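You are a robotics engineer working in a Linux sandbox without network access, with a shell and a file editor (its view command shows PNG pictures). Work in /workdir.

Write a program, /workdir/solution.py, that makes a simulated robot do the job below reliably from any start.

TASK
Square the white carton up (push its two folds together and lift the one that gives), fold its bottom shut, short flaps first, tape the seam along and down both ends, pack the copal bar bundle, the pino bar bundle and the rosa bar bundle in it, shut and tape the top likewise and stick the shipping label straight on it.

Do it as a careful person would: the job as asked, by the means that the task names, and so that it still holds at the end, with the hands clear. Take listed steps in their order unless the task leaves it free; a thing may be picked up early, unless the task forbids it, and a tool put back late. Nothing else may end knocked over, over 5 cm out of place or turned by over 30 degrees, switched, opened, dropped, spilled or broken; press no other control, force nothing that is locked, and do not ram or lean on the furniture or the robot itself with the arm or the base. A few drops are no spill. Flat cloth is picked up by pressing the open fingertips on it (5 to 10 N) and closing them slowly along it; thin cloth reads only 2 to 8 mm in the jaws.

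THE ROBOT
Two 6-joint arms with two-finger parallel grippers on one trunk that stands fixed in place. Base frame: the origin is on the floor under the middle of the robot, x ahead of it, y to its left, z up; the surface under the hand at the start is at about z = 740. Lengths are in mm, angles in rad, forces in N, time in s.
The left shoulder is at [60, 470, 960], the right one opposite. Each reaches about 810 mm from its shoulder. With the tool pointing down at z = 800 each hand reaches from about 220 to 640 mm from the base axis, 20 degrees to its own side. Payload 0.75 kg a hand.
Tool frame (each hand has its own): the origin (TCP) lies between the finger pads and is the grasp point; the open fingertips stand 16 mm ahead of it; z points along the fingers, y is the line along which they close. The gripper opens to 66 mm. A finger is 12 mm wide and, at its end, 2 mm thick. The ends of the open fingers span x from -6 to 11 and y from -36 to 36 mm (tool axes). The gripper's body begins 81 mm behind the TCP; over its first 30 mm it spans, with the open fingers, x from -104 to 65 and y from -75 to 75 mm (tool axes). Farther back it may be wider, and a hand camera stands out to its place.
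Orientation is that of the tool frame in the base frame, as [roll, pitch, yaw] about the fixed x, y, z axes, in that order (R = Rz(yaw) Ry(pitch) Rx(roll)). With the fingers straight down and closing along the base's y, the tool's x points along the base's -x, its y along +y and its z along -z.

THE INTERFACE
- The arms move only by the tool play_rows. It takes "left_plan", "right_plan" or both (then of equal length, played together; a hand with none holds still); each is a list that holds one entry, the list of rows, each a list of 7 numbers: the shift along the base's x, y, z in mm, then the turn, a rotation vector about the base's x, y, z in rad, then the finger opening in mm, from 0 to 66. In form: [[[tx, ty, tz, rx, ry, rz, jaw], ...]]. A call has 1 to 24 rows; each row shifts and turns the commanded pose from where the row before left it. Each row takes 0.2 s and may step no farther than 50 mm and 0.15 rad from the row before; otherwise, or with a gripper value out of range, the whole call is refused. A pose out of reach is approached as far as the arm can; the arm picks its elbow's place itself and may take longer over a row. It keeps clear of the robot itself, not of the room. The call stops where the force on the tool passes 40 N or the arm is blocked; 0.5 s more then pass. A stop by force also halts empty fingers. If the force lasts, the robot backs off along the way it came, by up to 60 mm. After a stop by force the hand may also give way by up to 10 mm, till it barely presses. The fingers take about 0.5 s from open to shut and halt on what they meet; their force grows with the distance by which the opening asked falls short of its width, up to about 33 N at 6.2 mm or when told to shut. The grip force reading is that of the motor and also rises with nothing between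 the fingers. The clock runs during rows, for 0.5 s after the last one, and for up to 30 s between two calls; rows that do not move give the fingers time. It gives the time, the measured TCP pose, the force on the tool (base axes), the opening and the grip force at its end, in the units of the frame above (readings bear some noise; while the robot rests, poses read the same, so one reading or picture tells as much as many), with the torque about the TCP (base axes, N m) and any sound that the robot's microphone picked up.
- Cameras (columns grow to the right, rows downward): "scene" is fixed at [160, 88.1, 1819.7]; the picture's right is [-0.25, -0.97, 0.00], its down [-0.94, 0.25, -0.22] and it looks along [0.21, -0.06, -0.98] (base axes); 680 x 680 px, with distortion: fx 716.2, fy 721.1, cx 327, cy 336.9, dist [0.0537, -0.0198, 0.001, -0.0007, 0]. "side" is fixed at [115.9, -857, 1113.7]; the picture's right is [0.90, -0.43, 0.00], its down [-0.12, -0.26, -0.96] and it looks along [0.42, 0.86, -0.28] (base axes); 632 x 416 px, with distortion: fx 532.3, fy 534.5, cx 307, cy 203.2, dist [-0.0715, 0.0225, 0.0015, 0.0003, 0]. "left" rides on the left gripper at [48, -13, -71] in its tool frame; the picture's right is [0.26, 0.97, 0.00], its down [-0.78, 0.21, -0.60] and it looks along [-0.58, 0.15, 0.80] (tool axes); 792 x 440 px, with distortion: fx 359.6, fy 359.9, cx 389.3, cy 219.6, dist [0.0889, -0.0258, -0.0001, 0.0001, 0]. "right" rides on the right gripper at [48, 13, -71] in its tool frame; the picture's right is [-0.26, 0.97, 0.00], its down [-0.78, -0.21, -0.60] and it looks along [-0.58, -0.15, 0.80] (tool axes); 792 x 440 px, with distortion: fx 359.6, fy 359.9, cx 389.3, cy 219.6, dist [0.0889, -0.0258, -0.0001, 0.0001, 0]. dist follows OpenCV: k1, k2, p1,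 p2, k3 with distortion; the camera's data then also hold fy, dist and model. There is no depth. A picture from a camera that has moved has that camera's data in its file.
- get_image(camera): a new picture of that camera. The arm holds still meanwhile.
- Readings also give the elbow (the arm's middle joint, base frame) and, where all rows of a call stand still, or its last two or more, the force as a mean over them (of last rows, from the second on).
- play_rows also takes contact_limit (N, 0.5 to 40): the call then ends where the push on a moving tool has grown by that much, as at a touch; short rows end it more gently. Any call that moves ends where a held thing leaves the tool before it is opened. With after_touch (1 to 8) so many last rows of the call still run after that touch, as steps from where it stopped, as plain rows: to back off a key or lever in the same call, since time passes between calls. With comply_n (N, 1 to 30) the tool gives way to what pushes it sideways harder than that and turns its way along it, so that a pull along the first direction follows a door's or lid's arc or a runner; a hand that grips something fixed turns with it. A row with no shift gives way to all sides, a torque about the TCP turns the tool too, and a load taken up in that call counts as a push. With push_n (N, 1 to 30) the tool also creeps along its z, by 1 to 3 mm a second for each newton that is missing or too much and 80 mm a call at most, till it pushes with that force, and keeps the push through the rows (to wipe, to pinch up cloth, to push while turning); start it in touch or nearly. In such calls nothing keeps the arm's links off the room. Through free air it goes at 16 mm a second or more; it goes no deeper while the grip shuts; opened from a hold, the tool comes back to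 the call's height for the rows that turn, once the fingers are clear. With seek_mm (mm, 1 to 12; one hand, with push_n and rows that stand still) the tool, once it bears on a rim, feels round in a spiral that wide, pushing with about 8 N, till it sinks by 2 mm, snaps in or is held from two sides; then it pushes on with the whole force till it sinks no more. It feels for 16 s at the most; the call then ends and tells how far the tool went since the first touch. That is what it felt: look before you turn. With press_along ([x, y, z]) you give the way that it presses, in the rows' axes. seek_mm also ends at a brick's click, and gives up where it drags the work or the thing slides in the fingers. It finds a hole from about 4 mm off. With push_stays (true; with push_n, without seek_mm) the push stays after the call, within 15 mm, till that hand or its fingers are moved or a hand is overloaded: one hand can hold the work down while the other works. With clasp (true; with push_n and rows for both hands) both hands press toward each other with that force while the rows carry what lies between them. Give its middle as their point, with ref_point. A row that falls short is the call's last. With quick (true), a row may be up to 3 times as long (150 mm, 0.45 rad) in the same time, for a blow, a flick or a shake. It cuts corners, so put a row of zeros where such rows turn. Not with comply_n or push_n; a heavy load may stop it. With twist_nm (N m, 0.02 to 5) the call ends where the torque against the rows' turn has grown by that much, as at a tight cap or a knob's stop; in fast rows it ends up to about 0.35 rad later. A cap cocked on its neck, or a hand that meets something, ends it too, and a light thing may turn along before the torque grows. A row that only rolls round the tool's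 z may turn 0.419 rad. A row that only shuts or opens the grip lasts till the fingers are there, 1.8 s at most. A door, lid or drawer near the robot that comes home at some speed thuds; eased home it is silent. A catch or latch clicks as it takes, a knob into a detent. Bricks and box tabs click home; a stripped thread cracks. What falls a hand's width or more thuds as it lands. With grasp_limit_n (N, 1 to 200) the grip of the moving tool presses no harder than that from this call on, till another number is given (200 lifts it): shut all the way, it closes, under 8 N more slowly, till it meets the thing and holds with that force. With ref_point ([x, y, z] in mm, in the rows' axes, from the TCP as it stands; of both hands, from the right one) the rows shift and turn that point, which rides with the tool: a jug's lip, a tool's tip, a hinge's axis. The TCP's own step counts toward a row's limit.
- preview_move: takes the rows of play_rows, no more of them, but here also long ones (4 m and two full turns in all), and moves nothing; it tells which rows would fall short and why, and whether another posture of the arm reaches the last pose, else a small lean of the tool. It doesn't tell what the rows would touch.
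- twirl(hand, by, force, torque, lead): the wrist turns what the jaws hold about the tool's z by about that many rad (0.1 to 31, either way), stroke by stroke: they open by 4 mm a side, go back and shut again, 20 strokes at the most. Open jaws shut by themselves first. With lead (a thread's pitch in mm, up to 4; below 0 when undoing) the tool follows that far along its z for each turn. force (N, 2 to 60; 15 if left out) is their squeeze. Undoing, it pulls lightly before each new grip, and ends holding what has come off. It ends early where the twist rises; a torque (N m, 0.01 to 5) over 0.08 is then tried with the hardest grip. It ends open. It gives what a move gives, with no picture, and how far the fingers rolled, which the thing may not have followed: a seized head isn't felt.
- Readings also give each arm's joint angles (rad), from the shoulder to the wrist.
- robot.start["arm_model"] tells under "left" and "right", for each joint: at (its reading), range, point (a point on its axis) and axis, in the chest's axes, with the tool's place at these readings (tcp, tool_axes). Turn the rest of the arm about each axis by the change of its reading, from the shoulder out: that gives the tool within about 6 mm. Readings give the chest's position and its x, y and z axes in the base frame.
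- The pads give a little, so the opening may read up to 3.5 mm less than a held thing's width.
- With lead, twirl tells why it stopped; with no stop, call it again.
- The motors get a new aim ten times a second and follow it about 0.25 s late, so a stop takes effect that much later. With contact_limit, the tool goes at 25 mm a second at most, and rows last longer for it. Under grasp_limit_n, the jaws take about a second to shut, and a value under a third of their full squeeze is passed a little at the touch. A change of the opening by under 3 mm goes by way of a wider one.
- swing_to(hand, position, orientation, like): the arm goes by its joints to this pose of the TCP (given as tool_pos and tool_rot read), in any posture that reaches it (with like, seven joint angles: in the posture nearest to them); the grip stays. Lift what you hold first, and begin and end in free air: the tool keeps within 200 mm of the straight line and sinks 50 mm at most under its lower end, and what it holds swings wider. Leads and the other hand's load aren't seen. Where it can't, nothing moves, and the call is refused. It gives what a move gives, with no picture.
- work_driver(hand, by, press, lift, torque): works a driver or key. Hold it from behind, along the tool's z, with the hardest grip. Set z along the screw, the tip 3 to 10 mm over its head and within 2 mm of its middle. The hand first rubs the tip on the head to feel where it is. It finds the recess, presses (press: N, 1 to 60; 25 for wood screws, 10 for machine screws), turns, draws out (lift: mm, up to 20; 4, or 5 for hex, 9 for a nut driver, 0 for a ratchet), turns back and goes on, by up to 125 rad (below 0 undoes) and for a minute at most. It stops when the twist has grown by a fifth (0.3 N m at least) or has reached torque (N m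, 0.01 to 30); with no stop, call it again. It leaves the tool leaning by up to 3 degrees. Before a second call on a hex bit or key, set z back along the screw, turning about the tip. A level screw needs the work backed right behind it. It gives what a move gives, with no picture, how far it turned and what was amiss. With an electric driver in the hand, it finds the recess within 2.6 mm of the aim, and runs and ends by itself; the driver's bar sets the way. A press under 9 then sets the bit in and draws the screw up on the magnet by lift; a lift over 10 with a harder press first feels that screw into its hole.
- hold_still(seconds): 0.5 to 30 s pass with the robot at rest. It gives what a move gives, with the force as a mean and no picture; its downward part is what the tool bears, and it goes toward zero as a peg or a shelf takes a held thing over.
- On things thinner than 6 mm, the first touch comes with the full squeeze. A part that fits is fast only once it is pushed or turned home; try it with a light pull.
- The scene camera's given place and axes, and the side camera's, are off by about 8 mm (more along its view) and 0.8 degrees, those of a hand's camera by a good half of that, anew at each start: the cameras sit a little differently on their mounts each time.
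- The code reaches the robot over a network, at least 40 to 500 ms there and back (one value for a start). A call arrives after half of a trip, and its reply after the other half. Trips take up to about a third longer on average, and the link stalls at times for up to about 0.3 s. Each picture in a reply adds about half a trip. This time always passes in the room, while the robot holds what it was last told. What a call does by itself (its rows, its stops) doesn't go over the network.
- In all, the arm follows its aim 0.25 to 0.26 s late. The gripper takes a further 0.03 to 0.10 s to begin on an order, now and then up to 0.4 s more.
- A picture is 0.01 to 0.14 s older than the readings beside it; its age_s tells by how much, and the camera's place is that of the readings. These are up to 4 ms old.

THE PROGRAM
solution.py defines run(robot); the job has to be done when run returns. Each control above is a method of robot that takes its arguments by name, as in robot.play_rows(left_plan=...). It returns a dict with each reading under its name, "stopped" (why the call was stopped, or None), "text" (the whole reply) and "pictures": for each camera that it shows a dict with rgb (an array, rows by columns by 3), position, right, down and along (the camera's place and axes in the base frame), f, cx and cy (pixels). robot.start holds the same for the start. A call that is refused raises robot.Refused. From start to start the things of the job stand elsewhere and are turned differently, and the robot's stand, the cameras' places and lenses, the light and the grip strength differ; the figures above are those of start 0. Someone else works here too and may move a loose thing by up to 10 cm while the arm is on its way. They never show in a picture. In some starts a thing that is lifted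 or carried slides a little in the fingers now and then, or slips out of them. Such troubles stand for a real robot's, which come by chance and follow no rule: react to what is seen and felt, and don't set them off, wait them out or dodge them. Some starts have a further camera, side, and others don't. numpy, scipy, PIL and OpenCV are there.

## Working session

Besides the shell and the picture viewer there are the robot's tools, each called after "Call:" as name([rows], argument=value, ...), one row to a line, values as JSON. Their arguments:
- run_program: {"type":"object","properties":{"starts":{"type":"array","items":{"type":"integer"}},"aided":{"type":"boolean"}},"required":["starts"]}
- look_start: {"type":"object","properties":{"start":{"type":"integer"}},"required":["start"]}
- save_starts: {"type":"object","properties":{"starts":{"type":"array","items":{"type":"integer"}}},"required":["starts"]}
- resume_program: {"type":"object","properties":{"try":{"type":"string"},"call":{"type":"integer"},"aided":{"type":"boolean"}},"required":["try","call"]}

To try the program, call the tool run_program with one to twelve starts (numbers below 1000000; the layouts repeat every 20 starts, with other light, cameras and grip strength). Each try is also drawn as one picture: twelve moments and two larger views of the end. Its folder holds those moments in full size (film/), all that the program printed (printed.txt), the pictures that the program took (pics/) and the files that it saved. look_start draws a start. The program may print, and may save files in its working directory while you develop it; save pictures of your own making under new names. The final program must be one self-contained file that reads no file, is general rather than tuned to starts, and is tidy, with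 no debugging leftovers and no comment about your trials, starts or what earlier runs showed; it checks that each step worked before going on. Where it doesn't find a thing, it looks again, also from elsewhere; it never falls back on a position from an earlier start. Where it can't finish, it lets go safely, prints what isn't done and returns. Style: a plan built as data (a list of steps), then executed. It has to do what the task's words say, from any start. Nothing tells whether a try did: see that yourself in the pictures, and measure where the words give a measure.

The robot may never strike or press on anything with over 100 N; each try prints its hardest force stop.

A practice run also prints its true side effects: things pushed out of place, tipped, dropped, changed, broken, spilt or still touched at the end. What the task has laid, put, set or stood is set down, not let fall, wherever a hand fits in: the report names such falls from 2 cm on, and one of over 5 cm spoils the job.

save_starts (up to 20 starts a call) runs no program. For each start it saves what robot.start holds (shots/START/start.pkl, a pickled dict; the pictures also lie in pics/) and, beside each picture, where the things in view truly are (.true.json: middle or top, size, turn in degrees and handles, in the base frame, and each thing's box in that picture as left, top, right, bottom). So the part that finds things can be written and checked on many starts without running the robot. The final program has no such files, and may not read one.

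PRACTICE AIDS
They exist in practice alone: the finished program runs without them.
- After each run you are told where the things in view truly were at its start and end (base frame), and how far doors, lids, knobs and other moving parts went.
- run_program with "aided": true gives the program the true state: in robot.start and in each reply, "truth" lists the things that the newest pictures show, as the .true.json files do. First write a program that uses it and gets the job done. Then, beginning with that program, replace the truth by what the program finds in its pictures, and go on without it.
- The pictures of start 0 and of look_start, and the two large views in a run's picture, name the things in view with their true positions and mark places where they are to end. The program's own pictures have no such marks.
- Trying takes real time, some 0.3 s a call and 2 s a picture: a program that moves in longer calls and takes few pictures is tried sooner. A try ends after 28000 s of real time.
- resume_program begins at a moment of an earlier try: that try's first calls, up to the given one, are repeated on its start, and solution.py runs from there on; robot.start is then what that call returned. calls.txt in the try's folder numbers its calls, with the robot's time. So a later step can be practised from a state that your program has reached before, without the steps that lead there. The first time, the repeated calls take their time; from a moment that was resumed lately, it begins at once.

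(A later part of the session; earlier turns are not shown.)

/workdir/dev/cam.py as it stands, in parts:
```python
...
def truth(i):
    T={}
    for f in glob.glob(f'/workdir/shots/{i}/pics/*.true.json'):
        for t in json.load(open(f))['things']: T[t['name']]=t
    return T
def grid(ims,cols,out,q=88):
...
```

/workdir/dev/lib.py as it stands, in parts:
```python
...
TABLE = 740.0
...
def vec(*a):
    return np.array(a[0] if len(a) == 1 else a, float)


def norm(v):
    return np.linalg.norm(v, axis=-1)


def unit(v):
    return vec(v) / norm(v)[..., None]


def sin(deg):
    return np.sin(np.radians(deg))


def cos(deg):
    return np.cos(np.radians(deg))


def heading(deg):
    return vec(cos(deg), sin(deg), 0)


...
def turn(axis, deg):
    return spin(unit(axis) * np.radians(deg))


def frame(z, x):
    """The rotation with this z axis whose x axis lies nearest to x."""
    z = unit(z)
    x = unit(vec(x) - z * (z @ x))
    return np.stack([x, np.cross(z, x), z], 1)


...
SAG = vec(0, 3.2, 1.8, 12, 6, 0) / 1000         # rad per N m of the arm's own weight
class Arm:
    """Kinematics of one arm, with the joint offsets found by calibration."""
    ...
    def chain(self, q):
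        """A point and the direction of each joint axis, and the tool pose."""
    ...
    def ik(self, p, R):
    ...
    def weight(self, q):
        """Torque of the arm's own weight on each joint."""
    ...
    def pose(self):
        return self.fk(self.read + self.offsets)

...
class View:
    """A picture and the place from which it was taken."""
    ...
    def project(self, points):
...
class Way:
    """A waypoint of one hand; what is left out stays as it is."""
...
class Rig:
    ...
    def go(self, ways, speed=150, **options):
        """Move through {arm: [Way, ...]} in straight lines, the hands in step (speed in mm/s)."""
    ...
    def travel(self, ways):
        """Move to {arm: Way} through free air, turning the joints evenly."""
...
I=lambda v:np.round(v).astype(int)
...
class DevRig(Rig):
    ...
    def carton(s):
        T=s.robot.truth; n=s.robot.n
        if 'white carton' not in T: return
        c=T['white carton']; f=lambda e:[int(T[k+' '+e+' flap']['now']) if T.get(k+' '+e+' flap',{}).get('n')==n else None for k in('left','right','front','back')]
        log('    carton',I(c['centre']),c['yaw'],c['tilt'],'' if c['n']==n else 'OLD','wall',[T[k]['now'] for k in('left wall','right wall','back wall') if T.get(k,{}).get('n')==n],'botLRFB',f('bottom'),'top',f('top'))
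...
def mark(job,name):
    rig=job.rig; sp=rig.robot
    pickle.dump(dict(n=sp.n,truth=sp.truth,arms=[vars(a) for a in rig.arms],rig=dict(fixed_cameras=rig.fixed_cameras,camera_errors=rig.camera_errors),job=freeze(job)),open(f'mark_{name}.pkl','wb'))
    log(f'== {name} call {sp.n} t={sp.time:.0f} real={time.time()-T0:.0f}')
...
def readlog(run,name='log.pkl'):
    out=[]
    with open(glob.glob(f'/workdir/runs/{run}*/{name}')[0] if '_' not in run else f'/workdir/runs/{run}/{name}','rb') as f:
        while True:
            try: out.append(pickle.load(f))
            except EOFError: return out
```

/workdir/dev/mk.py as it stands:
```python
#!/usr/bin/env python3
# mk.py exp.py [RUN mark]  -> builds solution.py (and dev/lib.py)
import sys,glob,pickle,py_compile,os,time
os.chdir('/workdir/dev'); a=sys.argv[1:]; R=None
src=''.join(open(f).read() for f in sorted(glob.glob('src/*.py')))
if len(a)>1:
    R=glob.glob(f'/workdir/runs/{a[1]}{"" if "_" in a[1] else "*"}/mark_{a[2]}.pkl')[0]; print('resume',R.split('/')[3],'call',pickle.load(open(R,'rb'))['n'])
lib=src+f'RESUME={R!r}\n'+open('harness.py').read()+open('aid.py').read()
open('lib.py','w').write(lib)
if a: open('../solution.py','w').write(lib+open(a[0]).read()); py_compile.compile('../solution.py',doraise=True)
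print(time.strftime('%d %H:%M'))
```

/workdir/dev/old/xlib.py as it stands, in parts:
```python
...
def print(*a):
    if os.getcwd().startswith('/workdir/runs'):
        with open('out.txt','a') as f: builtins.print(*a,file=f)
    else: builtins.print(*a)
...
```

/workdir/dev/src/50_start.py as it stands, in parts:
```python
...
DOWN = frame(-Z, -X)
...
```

View /workdir/v/a.jpg

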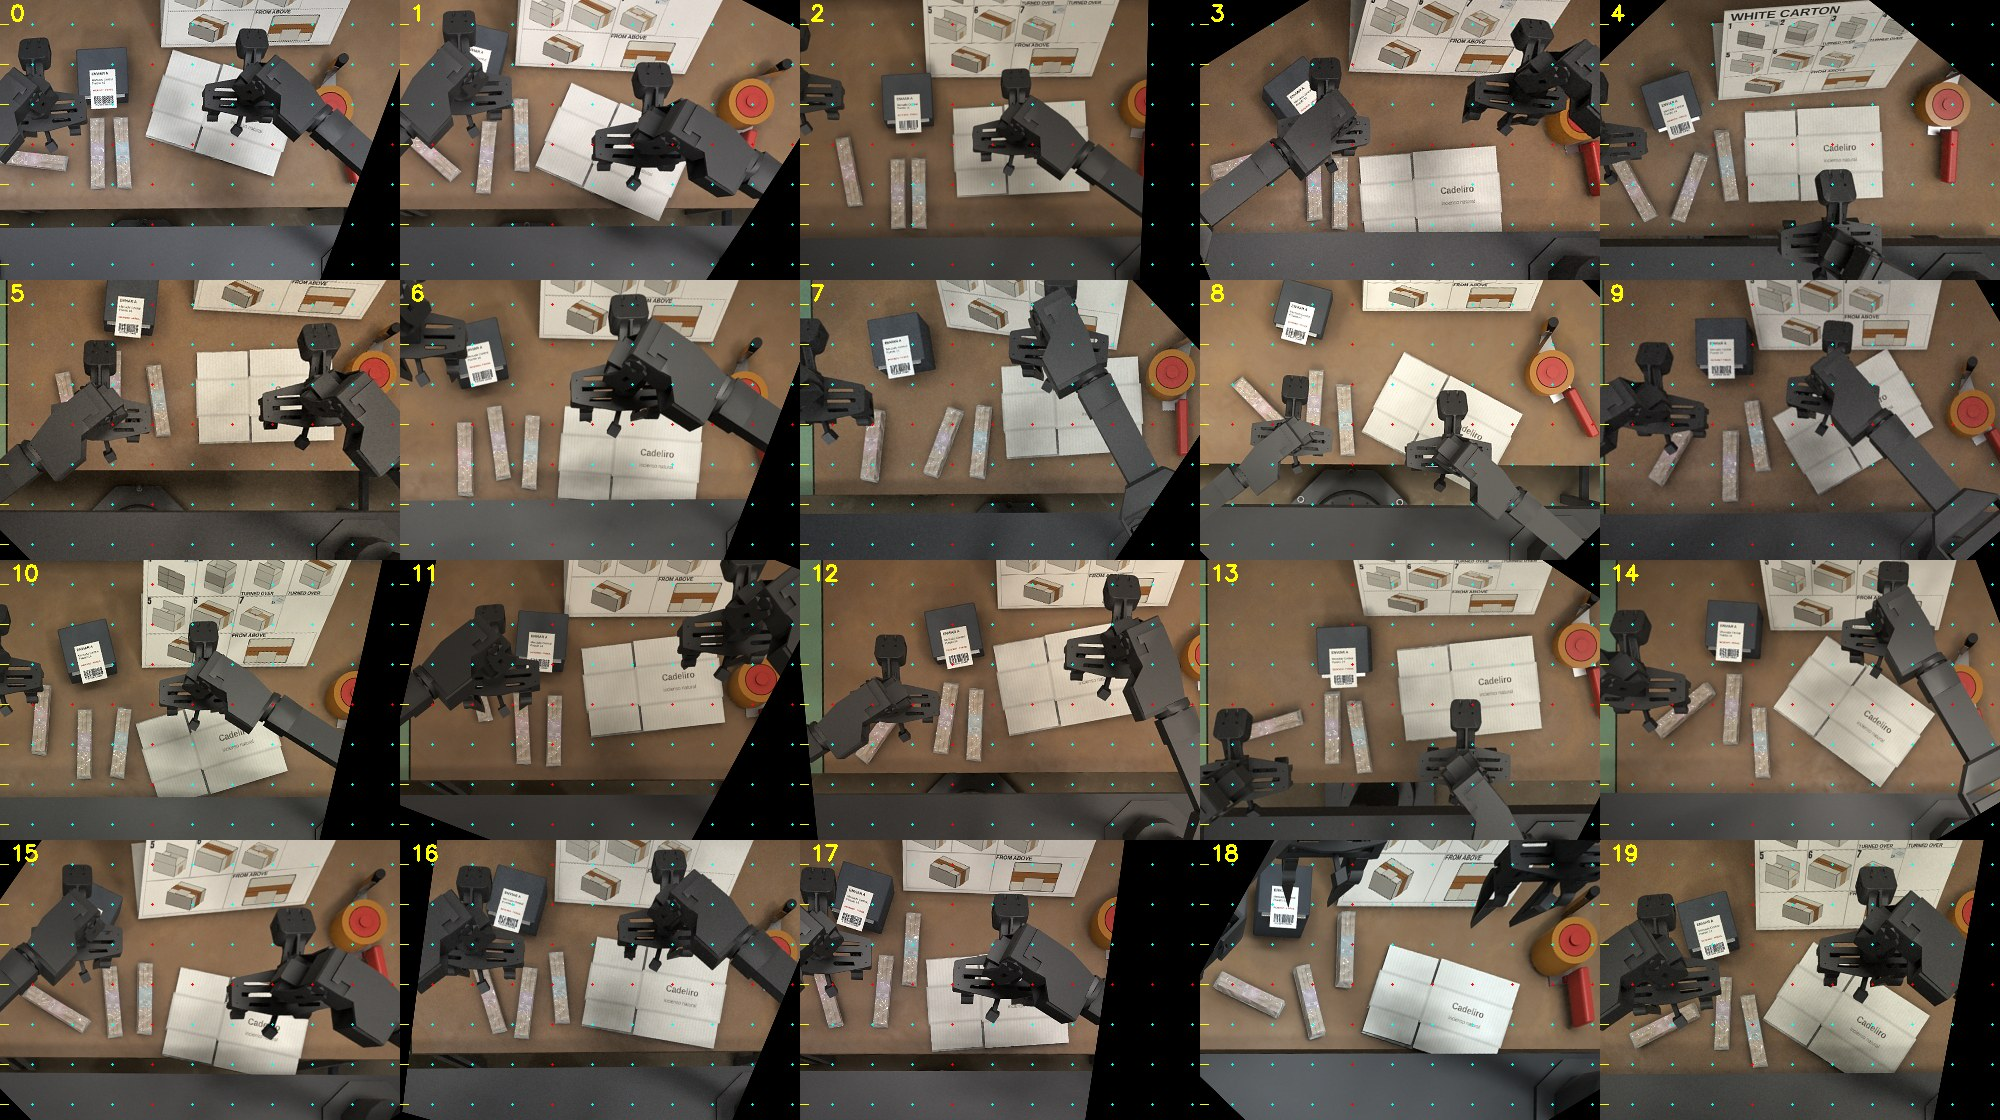

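```bash
cd /workdir/dev; cat > aid.py <<'E'
def true_flat(g):
    c=g.robot.truth['white carton']; u=heading(c['yaw']); return vec(*c['centre'][:2],TABLE),u,np.cross(Z,u)
E
cat > e21.py <<'E'
def experiment(job,g,L,R):
    for z,x in ((-Z*cos(35)+Y*sin(35),-X),(-Z*cos(30)+X*sin(30),-X),(-Z*cos(30)-Y*sin(30),-X)):
        P=vec(300,-395,TABLE); Q=frame(z,x)
        g.travel({R:Way(tip=P+Z*130,R=Q,jaw=0)}); g.go({R:[Way(tip=P+Z*12)]}); g.verbose=True
        g.go({R:[Way(tip=P+Z*4),Way()]},speed=30)
        for d in ((0,0,-2),(0,0,-6),(0,6,-6),(0,12,-6),(0,-6,-6),(0,-12,-6),(0,0,-6),(4,0,-6),(-4,0,-6),(0,0,10)):
            g.go({R:[Way(tip=P+d),Way()]},speed=30)
        g.verbose=False; g.go({R:[Way(by=Z*130)]})
    o,u,v=true_flat(g); g.carton(); P=o+u*65+Z*12
    g.travel({R:Way(tip=P+Z*100,R=frame(-Z,-v),jaw=66)}); g.go({R:[Way(tip=P+Z*10)]}); g.verbose=True
    g.go({R:[Way(tip=P-Z*5),Way()]},speed=30); g.carton()
    g.go({R:[Way(tip=P-Z*5+[-40,-20,0],R=turn(Z,-20)@frame(-Z,-v)),Way()]},speed=60); g.carton()
    g.go({R:[Way(tip=P-Z*5+[-20,-30,0],R=turn(Z,-2)@frame(-Z,-v)),Way()]},speed=60); g.carton()
    g.go({R:[Way(by=Z*80)]}); g.carton(); mark(job,'flat')
E
./mk.py e21.py 020_start4 cal; python3 dry.py 4
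python3 - <<'E'
from lib import *
import cam
ims=[]
for run in ('020_start4','020_start11'):
    V=readlog(run,'views.pkl'); fs=[f for f in sorted(glob.glob(f'/workdir/runs/{run}/pics/*.png')) if '/000_' not in f]
    T=V[-1]['truth']; c=T['white carton']; u=unit((vec(T['right wall']['pivot'])-T['left wall']['pivot'])*[1,1,0]); u=-np.cross(Z,unit(vec(T['left top flap']['centre'])-T['left bottom flap']['centre'])); v=np.cross(Z,u); o=vec(*c['centre'][:2],740)
    P=vec([o+u*a+v*b+Z*z for a,b,z in((-102,109,7),(-102,-109,7),(232,113,12),(232,-113,12),(27,113,12),(27,-113,12))]+[T['shipping label']['centre']])
    for k in (0,6,1,12):
        w=View.__new__(View); w.__dict__.update(V[k]); im=cv2.imread(fs[k])[...,::-1].copy()
        for x,y in w.project(P): cv2.circle(im,(int(x*8),int(y*8)),12,(255,0,0),-1,cv2.LINE_AA,3)
        ims.append(im[:440,100:600] if k<12 else im[100:540,100:600])
cam.grid(ims,4,'/workdir/v/a.jpg')
E
```

```text
resume 020_start4 call 32
22 23:25
SLACK -17 right [ 292.  -395.   765.9] [0.52, 0.23, 2.83, -2.55, 0.45, 3.05] g.travel({R:Way(tip=P+Z*130,R=Q,jaw=0)}); g.go({R:[Way(tip=P+Z*12)]}); g.verbose=True
SLACK -35 right [ 292.  -395.   757.9] [0.52, 0.29, 2.82, -2.6, 0.5, 3.11] g.go({R:[Way(tip=P+Z*4),Way()]},speed=30)
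SLACK -27 right [ 292.  -395.   751.9] [0.52, 0.33, 2.82, -2.63, 0.53, -3.14] g.go({R:[Way(tip=P+d),Way()]},speed=30)
SLACK -21 right [ 292.  -395.   747.9] [0.52, 0.35, 2.81, -2.65, 0.55, -3.12] g.go({R:[Way(tip=P+d),Way()]},speed=30)
SLACK -24 right [ 292.  -389.   747.9] [0.55, 0.35, 2.8, -2.61, 0.54, -3.13] g.go({R:[Way(tip=P+d),Way()]},speed=30)
SLACK -27 right [ 292.  -383.   747.9] [0.58, 0.35, 2.79, -2.56, 0.53, -3.14] g.go({R:[Way(tip=P+d),Way()]},speed=30)
SLACK -24 right [ 292.  -389.   747.9] [0.55, 0.35, 2.8, -2.61, 0.54, -3.13] g.go({R:[Way(tip=P+d),Way()]},speed=30)
SLACK -17 right [ 292.  -407.   747.9] [0.45, 0.36, 2.83, -2.73, 0.57, -3.1] g.go({R:[Way(tip=P+d),Way()]},speed=30)
SLACK -21 right [ 292.  -395.   747.9] [0.52, 0.35, 2.81, -2.65, 0.55, -3.12] g.go({R:[Way(tip=P+d),Way()]},speed=30)
SLACK -24 right [ 296.  -395.   747.9] [0.5, 0.35, 2.8, -2.65, 0.54, -3.13] g.go({R:[Way(tip=P+d),Way()]},speed=30)
SLACK -21 right [ 292.  -395.   747.9] [0.52, 0.35, 2.81, -2.65, 0.55, -3.12] g.go({R:[Way(tip=P+d),Way()]},speed=30)
SLACK -34 right [ 290.7 -395.   758.5] [0.52, 0.28, 2.83, -2.59, 0.5, 3.11] g.go({R:[Way(tip=P+d),Way()]},speed=30)
== flat call 80 t=76 real=0
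time 76
```

View /workdir/v/a.jpg

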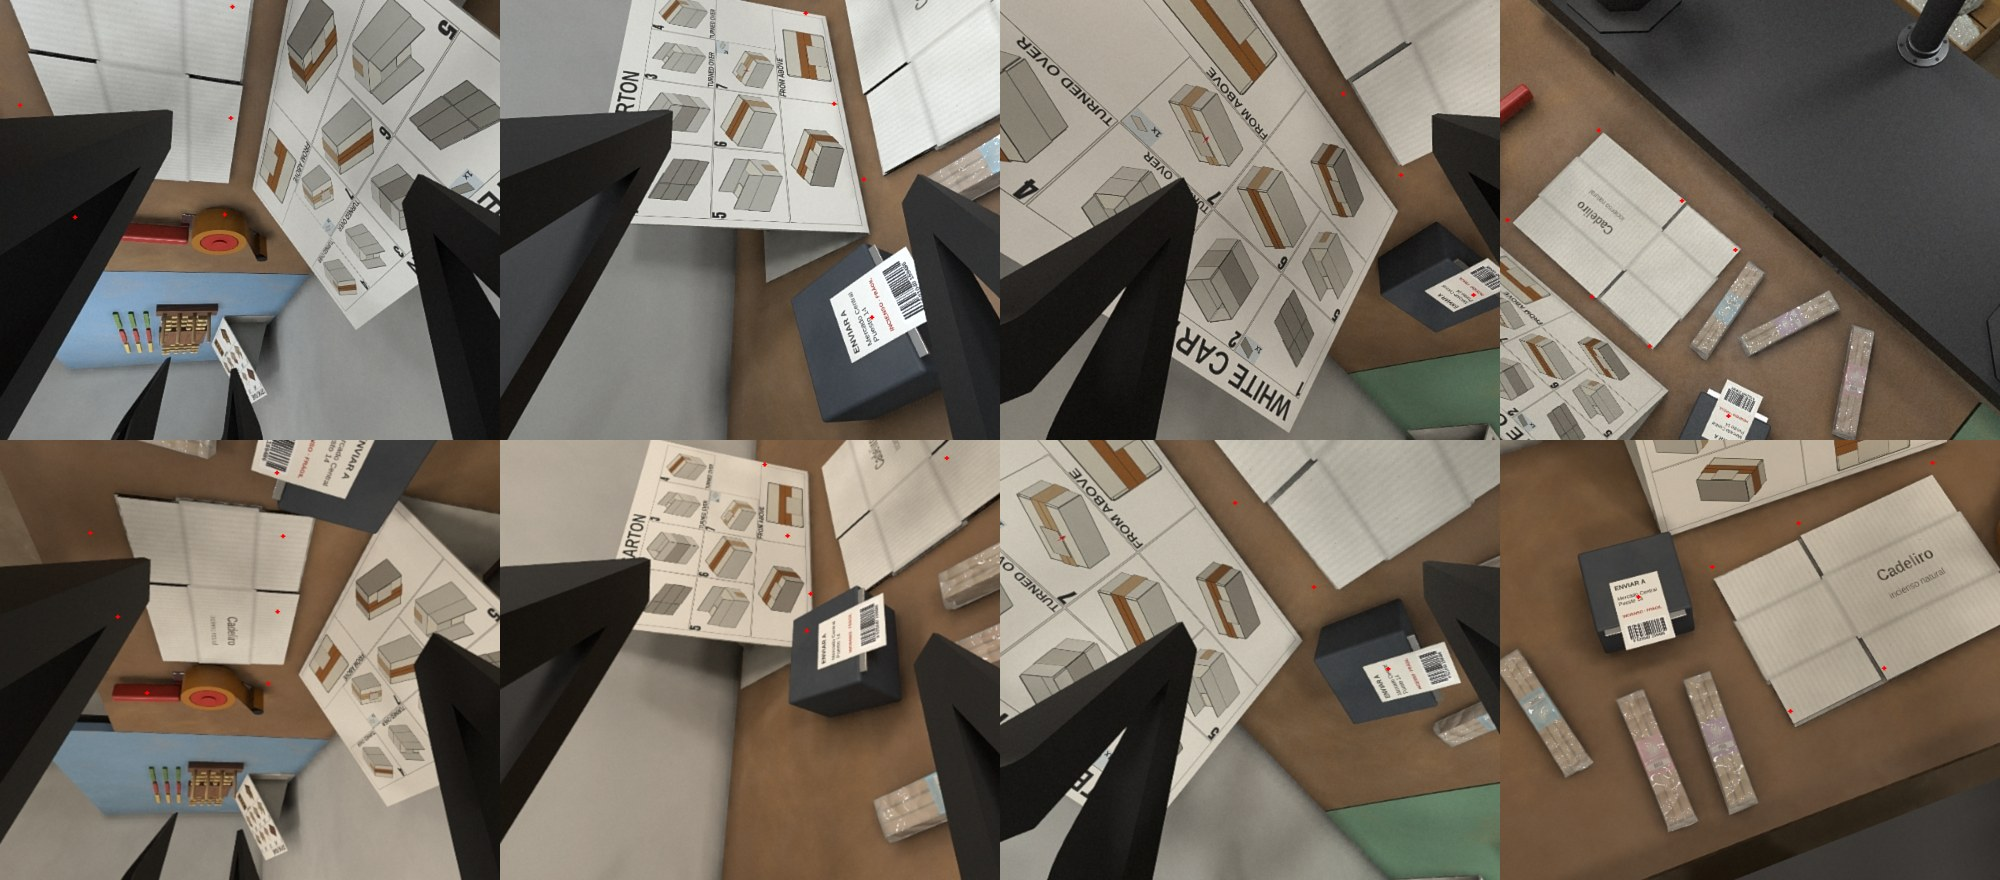

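Call:
resume_program(try="020_start4", call=32, aided=true)

```text
start 4: the program ran to its end; ended at 66 s after 5 calls; force stops 1, the hardest at 55 N; side effects: none; picture: runs/021_start4/film.png
truly, at the start (base frame, mm): white carton middle [377.0, -93.0, 742.0], turned -88.0 degrees; copal bar bundle middle [352.0, 61.0, 753.0], turned -81.0 degrees; white carton inside top [335.0, -95.0, 808.0], turned -88.0 degrees; pino bar bundle middle [299.0, 151.0, 753.0], turned -110.0 degrees; rosa bar bundle middle [296.0, 290.0, 753.0], turned 119.0 degrees; shipping label middle [471.0, 183.0, 815.0], turned -72.0 degrees; label feeder middle [507.0, 195.0, 777.0], turned -72.0 degrees; white carton left bottom flap middle [298.0, -56.0, 748.0], turned to 0.0 degrees (shut 90.0, open 0.0); white carton front bottom flap middle [296.0, -96.0, 742.0], turned to 0.0 degrees (shut 90.0, open 0.0); white carton left wall middle [376.0, -53.0, 748.0], turned to 2.0 degrees (shut 90.0, open 0.0); white carton left top flap middle [453.0, -50.0, 748.0], turned to 0.0 degrees (shut 90.0, open 0.0); white carton back bottom flap middle [302.0, -226.0, 750.0], turned to 0.0 degrees (shut 90.0, open 0.0); white carton front top flap middle [459.0, -90.0, 742.0], turned to 0.0 degrees (shut 90.0, open 0.0); white carton back wall middle [383.0, -223.0, 750.0], turned to 178.0 degrees (shut 90.0, open 0.0); white carton right bottom flap middle [307.0, -266.0, 744.0], turned to -0.0 degrees (shut 90.0, open 0.0); white carton right wall middle [384.0, -263.0, 744.0], turned to 2.0 degrees (shut 90.0, open 0.0)
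truly, at the end (base frame, mm): white carton middle [377.0, -93.0, 742.0], turned -88.0 degrees; copal bar bundle middle [352.0, 61.0, 753.0], turned -81.0 degrees; white carton inside top [335.0, -95.0, 808.0], turned -88.0 degrees; pino bar bundle middle [299.0, 151.0, 753.0], turned -110.0 degrees; rosa bar bundle middle [296.0, 290.0, 753.0], turned 119.0 degrees; shipping label middle [471.0, 183.0, 815.0], turned -72.0 degrees; white carton right bottom flap middle [307.0, -266.0, 744.0], turned to -0.0 degrees (shut 90.0, open 0.0); white carton right wall middle [384.0, -263.0, 744.0], turned to 2.0 degrees (shut 90.0, open 0.0); white carton back bottom flap middle [302.0, -226.0, 750.0], turned to 0.0 degrees (shut 90.0, open 0.0); white carton back wall middle [383.0, -223.0, 750.0], turned to 178.0 degrees (shut 90.0, open 0.0); red tape gun middle [466.0, -473.0, 769.0], turned -3.0 degrees; white carton right top flap middle [462.0, -260.0, 744.0], turned to -0.0 degrees (shut 90.0, open 0.0); white carton back top flap middle [464.0, -219.0, 750.0], turned to 0.0 degrees (shut 90.0, open 0.0); white carton front bottom flap middle [296.0, -96.0, 742.0], turned to 0.0 degrees (shut 90.0, open 0.0); white carton left bottom flap middle [298.0, -56.0, 748.0], turned to 0.0 degrees (shut 90.0, open 0.0); white carton front top flap middle [459.0, -90.0, 742.0], turned to 0.0 degrees (shut 90.0, open 0.0)
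truly, parts that move: white carton left bottom flap turns from 90 (shut) to 0 (open) degrees: 0 at the start, 0 to 0 on the way, 0 at the end; white carton front bottom flap turns from 90 (shut) to 0 (open) degrees: 0 at the start, 0 to 0 on the way, 0 at the end; white carton left wall turns from 90 (shut) to 0 (open) degrees: 2 at the start, 2 to 2 on the way, 2 at the end; white carton left top flap turns from 90 (shut) to 0 (open) degrees: 0 at the start, 0 to 0 on the way, 0 at the end; white carton back bottom flap turns from 90 (shut) to 0 (open) degrees: 0 at the start, 0 to 0 on the way, 0 at the end; white carton front top flap turns from 90 (shut) to 0 (open) degrees: 0 at the start, 0 to 0 on the way, 0 at the end; white carton back wall turns from 90 (shut) to 0 (open) degrees: 178 at the start, 178 to 178 on the way, 178 at the end; white carton right bottom flap turns from 90 (shut) to 0 (open) degrees: -0 at the start, -0 to -0 on the way, -0 at the end
```

```bash
cd /workdir; sed 's/| l [^|]*//' runs/021*/out.txt | cut -c1-230
```

```text
#35 63s play_ | r [ 302 -396  745] e[ 2 -1  1] r[0 0 0] F[-3  0  1] w0 
#36 64s play_ | r [ 301 -396  740] e[ 1 -1  2] r[0 0 0] F[-8 -4 18] w0 
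#37 66s play_ | r [ 302 -395  741] e[2 0 7] r[ 0 -1  1] F[-2  1 21] w0 {'stopped': 'stopped in row 2 (right hand): the force on the tool passed its limit at 55 N (the readings are from after the stop); the commanded pose is now th
Traceback (most recent call last):
  File "solution.py", line 523, in experiment
    g.go({R:[Way(tip=P+d),Way()]},speed=30)
    ~~~~^^^^^^^^^^^^^^^^^^^^^^^^^^^^^^^^^^^
  File "solution.py", line 372, in go
    self.play({arm: path[1:] for arm, path in paths.items()}, **options)
    ~~~~~~~~~^^^^^^^^^^^^^^^^^^^^^^^^^^^^^^^^^^^^^^^^^^^^^^^^^^^^^^^^^^^
  File "solution.py", line 360, in play
    raise Trouble(f"a move was cut short ({reply['stopped'] or 'out of reach'})")
<run_path>.Trouble: a move was cut short (stopped in row 2 (right hand): the force on the tool passed its limit at 55 N (the readings are from after the stop); the commanded pose is now the measured one)

#37 66s FAIL | r [ 302 -395  741] e[0 0 0] r[0 0 0] F[-2  1 21] w0
    carton [377 -93 742] -88.0 0  wall [2.0, 178.0] botLRFB [0, 0, 0, 0] top [None, 0, 0, 0]
```

```bash
cd /workdir/dev; python3 - <<'E'
s=open('e21.py').read()
a=s.index("    for z,x in"); b=s.index("    o,u,v=true")
s=s[:a]+"""    for a,P,z in ((R,vec(440,-370,TABLE),-Z*cos(25)+X*sin(25)),(L,vec(420,330,TABLE),-Z*cos(35)-Y*sin(35)),(L,vec(225,20,TABLE),-Z*cos(25)-X*sin(25))):
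        Q=frame(z,-X)
        g.travel({a:Way(tip=P+Z*130,R=Q,jaw=0)}); g.go({a:[Way(tip=P+Z*12)]})
        for h in np.arange(5,-8,-1.5):
            g.go({a:[Way(tip=P+Z*h)]},speed=15)
            if a.force[2]>12: break
        g.verbose=True; r=unit((P-a.shoulder)*[1,1,0]); t=np.cross(Z,r)
        for d in (-Z,-Z+t*5,-Z+t*10,-Z-t*5,-Z-t*10,-Z,-Z+r*2,-Z-r*2,-Z*2.5,Z*10):
            try: g.go({a:[Way(tip=P+Z*h+d),Way()]},speed=30)
            except Trouble: pass
        g.verbose=False; g.go({a:[Way(by=Z*130)]})
    g.travel({L:Way(vec(350,200,950),DOWN)})
"""+s[b:]
open('e21.py','w').write(s)
E
./mk.py e21.py 020_start4 cal; python3 dry.py 4
```

```text
resume 020_start4 call 32
22 23:28
== flat call 105 t=102 real=0
time 102
```

Call:
resume_program(try="020_start4", call=32, aided=true)

```text
start 4: the program ran to its end; ended at 149 s after 64 calls; force stops 0; side effects: none; picture: runs/022_start4/film.png
truly, at the start (base frame, mm): white carton middle [377.0, -93.0, 742.0], turned -88.0 degrees; copal bar bundle middle [352.0, 61.0, 753.0], turned -81.0 degrees; white carton inside top [335.0, -95.0, 808.0], turned -88.0 degrees; pino bar bundle middle [299.0, 151.0, 753.0], turned -110.0 degrees; rosa bar bundle middle [296.0, 290.0, 753.0], turned 119.0 degrees; shipping label middle [471.0, 183.0, 815.0], turned -72.0 degrees; label feeder middle [507.0, 195.0, 777.0], turned -72.0 degrees; white carton left bottom flap middle [298.0, -56.0, 748.0], turned to 0.0 degrees (shut 90.0, open 0.0); white carton front bottom flap middle [296.0, -96.0, 742.0], turned to 0.0 degrees (shut 90.0, open 0.0); white carton left wall middle [376.0, -53.0, 748.0], turned to 2.0 degrees (shut 90.0, open 0.0); white carton left top flap middle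 [453.0, -50.0, 748.0], turned to 0.0 degrees (shut 90.0, open 0.0); white carton back bottom flap middle [302.0, -226.0, 750.0], turned to 0.0 degrees (shut 90.0, open 0.0); white carton front top flap middle [459.0, -90.0, 742.0], turned to 0.0 degrees (shut 90.0, open 0.0); white carton back wall middle [383.0, -223.0, 750.0], turned to 178.0 degrees (shut 90.0, open 0.0); white carton right bottom flap middle [307.0, -266.0, 744.0], turned to -0.0 degrees (shut 90.0, open 0.0); white carton right wall middle [384.0, -263.0, 744.0], turned to 2.0 degrees (shut 90.0, open 0.0)
truly, at the end (base frame, mm): white carton middle [361.0, -115.0, 742.0], turned -88.0 degrees; copal bar bundle middle [352.0, 61.0, 753.0], turned -81.0 degrees; white carton inside top [319.0, -117.0, 808.0], turned -88.0 degrees; pino bar bundle middle [299.0, 151.0, 753.0], turned -110.0 degrees; rosa bar bundle middle [296.0, 290.0, 753.0], turned 119.0 degrees; shipping label middle [471.0, 183.0, 815.0], turned -72.0 degrees; white carton back wall middle [366.0, -245.0, 750.0], turned to 178.0 degrees (shut 90.0, open 0.0); white carton back bottom flap middle [285.0, -248.0, 750.0], turned to 0.0 degrees (shut 90.0, open 0.0); white carton front bottom flap middle [280.0, -118.0, 742.0], turned to 0.1 degrees (shut 90.0, open 0.0); white carton right wall middle [368.0, -285.0, 744.0], turned to 2.0 degrees (shut 90.0, open 0.0); white carton back top flap middle [448.0, -242.0, 750.0], turned to 0.0 degrees (shut 90.0, open 0.0); white carton left wall middle [360.0, -75.0, 748.0], turned to 2.0 degrees (shut 90.0, open 0.0); white carton right bottom flap middle [290.0, -288.0, 744.0], turned to -0.0 degrees (shut 90.0, open 0.0); white carton front top flap middle [443.0, -112.0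, 742.0], turned to 0.0 degrees (shut 90.0, open 0.0); white carton left bottom flap middle [282.0, -78.0, 748.0], turned to 0.0 degrees (shut 90.0, open 0.0); white carton right top flap middle [445.0, -282.0, 744.0], turned to -0.0 degrees (shut 90.0, open 0.0)
truly, parts that move: white carton left bottom flap turns from 90 (shut) to 0 (open) degrees: 0 at the start, 0 to 0 on the way, 0 at the end; white carton front bottom flap turns from 90 (shut) to 0 (open) degrees: 0 at the start, 0 to 0.1 on the way, 0.1 at the end; white carton left wall turns from 90 (shut) to 0 (open) degrees: 2 at the start, 2 to 2 on the way, 2 at the end; white carton left top flap turns from 90 (shut) to 0 (open) degrees: 0 at the start, 0 to 0 on the way, 0 at the end; white carton back bottom flap turns from 90 (shut) to 0 (open) degrees: 0 at the start, 0 to 0 on the way, 0 at the end; white carton front top flap turns from 90 (shut) to 0 (open) degrees: 0 at the start, 0 to 0 on the way, 0 at the end; white carton back wall turns from 90 (shut) to 0 (open) degrees: 178 at the start, 178 to 178 on the way, 178 at the end; white carton right bottom flap turns from 90 (shut) to 0 (open) degrees: -0 at the start, -0 to -0 on the way, -0 at the end
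```

```bash
cd /workdir; tail -n 11 runs/022*/out.txt | sed 's/| l [^|]*//' | cut -c1-230; cd dev; cat > /tmp/c.py <<'E'
import sys; sys.path.insert(0,'/workdir/dev')
from lib import *
D=[]
for e in readlog('022'):
    for n,d in e['arms'].items():
        a=Arm(n,d['side']); a.__dict__.update(d); q=a.read
        if norm(a.force)<9: continue
        pts,ax,(p,R)=a.chain(q); tau=(np.cross(p-pts,a.force)*ax).sum(1)/1000+ax@vec(a.torque); t2=(np.cross(a.tip-pts,a.force)*ax).sum(1)/1000
        dq=(q-a.ik(*a.aim)-SAG*a.weight(q))*1000
        print(e['n'],n[0],I(a.force),I(a.pose[0]-a.goal[0]),'tau',t2,'dq',I(dq),I(a.lead))
E
python3 /tmp/c.py
```

```text
#88 132s play_ | r [ 443 -367  889] e[3 3 8] r[ 0 -1  0] F[0 0 1] w0 
    carton [377 -93 742] -88.0 0  wall [2.0, 178.0] botLRFB [None, 0, None, 0] top [None, 0, 0, 0]
#93 143s play_ | r [ 379 -156  752] e[-1  2  5] r[0 0 0] F[ 0 -1 14] w66 
    carton [377 -93 742] -88.0 0  wall [2.0, 2.0, 178.0] botLRFB [0, 0, 0, 0] top [0, None, 0, 0]
#94 145s play_ | r [ 341 -174  753] e[1 3 6] r[ 1 -1 -1] F[5 3 2] w66 
    carton [ 349 -107  742] -96.0 0  wall [2.0, 2.0, 178.0] botLRFB [0, 0, 0, 0] top [None, 0, 0, 0]
#95 147s play_ | r [ 358 -183  752] e[-2  5  5] r[ 1  0 -1] F[-6 -1 10] w66 
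    carton [ 361 -115  742] -88.0 0  wall [2.0, 2.0, 178.0] botLRFB [0, 0, 0, 0] top [None, 0, 0, 0]
#96 149s play_ | r [ 360 -186  829] e[1 2 2] r[0 0 0] F[-1  0 -2] w66 
    carton [ 361 -115  742] -88.0 0  wall [2.0, 2.0, 178.0] botLRFB [0, 0, 0, 0] top [None, 0, 0, 0]
== flat call 96 t=149 real=121
37 r [-8 -3 10] [0 2 1] tau [-0.3 -2.1  1.7  0.1  0.6 -0. ] dq [  3 -22   2  61   6 -61] [ 1  1  0 -1 -1  1]
38 r [-14  -4  16] [1 3 3] tau [ 0.1 -3.3  3.2  0.2  0.6 -0. ] dq [  1 -26   5  41   1 -41] [ 1  1 -1 -1 -1  1]
39 r [-14  -3  16] [1 3 4] tau [ 0.2 -3.4  3.   0.2  0.5 -0. ] dq [  1 -29   6  53   2 -51] [ 1  1 -1 -1 -1  1]
40 r [-5 -5 12] [ 2 -2  4] tau [-1.4 -3.3  0.5  0.   1.1 -0. ] dq [ -6 -28   5  40   3 -45] [ 1  1 -1  1  1  1]
41 r [-5 -8 10] [ 3 -7  4] tau [-2.5 -2.2  1.4  0.1  1.7 -0. ] dq [-18 -29   6  29   4 -34] [ 1  1 -1  1  1  0]
45 r [-14  -3  21] [0 1 4] tau [ 0.2 -5.3  2.   0.1  0.6 -0. ] dq [  2 -30  11   9   0  -6] [ 1  1 -1  1  1 -1]
47 r [-13  -5  18] [1 1 6] tau [-0.6 -4.   2.7  0.2  0.9 -0. ] dq [  2 -34   9  31   3 -27] [ 1  1 -1 -1  0  1]
55 l [-6  3  9] [3 0 2] tau [-0.1 -2.   1.3 -0.3  1.3 -0. ] dq [ -3 -23   2  -5   5   5] [ 1  1 -1  1 -1 -1]
56 l [-9  4 14] [3 0 4] tau [-0.3 -3.   2.  -0.5  2.  -0.1] dq [ -3 -26   1 -10   8   9] [ 1  1 -1  1 -1 -1]
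57 l [-10   6  17] [3 0 5] tau [-0.5 -4.   2.  -0.5  2.2 -0.1] dq [ -3 -30   3  -9   8   9] [ 1  1 -1  1 -1 -1]
58 l [-5 -5  9] [ 1 -5  5] tau [ 2.7 -2.2  0.8  0.4  2.1 -0.2] dq [ 10 -25   2  12  11   0] [-1  1 -1 -1  1 -1]
59 l [-5 -7 10] [-1 -8  5] tau [ 3.4 -2.5  0.6  0.6  2.4 -0.2] dq [ 20 -26   5  14   8   0] [-1  1 -1 -1  1 -1]
62 l [-3 -5  8] [ 1 -7  5] tau [ 2.2 -2.5 -0.2  0.6  1.6 -0.2] dq [ 17 -26   2  13   6   0] [-1  1 -1 -1  1 -1]
63 l [-7 -3 10] [ 0 -6  5] tau [ 2.  -2.5  1.2  0.2  2.2 -0.1] dq [ 10 -27   7  15   8 -16] [ 0  1 -1 -1  1  1]
65 l [-12   1  20] [ 1 -4  6] tau [ 1.4 -5.   1.9 -0.   3.3 -0.2] dq [  3 -31   7   3  17  -4] [ 0  1 -1  1 -1  0]
75 l [-2  8  6] [ 1 -2  3] tau [-0.2 -0.9  1.8 -0.3  1.9 -0. ] dq [ -3 -27   4  -6   4   3] [ 1  1 -1  1 -1 -1]
76 l [-3  8  7] [ 1 -2  4] tau [ 0.  -1.4  1.8 -0.2  2.1 -0.1] dq [ -3 -30   4  -6   7   4] [ 1  1 -1  1 -1 -1]
77 l [-3 11  9] [ 1 -2  6] tau [-0.5 -2.   2.  -0.4  2.5 -0.1] dq [ -3 -32   2  -8  12   6] [ 1  1 -1  1 -1 -1]
78 l [-4 12 12] [ 1 -2  7] tau [-0.1 -2.7  2.2 -0.2  3.1 -0.1] dq [ -3 -35   2  -8  15   7] [ 1  1 -1  1 -1 -1]
79 l [-4 13 14] [ 1 -2  8] tau [-0.4 -3.7  2.  -0.2  3.3 -0.1] dq [ -3 -37   2  -8  16   8] [ 1  1 -1  1 -1 -1]
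80 l [-7  6 10] [-3 -4  8] tau [ 2.2 -2.8  1.1  0.8  2.3 -0.1] dq [ 11 -36   2  11   9   1] [-1  1 -1 -1  1 -1]
81 l [-10   6  10] [-8 -6  8] tau [ 3.6 -2.5  1.5  1.3  2.6 -0.1] dq [ 19 -36   4  17   9   2] [-1  1 -1 -1  1 -1]
84 l [-6  2  8] [-5 -5  8] tau [ 2.2 -2.9 -0.1  1.   1.3 -0.1] dq [ 13 -37   6  16   2  -6] [-1  1 -1 -1  1 -1]
85 l [-7  6 10] [-5 -3  8] tau [ 2.2 -3.   1.1  0.9  2.4 -0.1] dq [ 11 -39  10  15   5  -7] [-1  1 -1 -1  1  1]
87 l [-6  8 11] [-2 -3 10] tau [ 1.4 -3.3  1.1  0.5  2.5 -0.1] dq [  6 -41   7   8   9  -8] [-1  1 -1  0  1  0]
93 r [ 0 -1 14] [-1  2  5] tau [-0.3 -6.3 -2.8 -0.1  0.2  0. ] dq [  0 -34  -6  -1   7  -3] [ 1  1  1  1 -1  1]
95 r [-6 -1 10] [-2  5  5] tau [ 1.5 -3.   0.2  0.5  1.1 -0. ] dq [ 10 -31   5  10   0  14] [-1  1 -1  1  1 -1]
```

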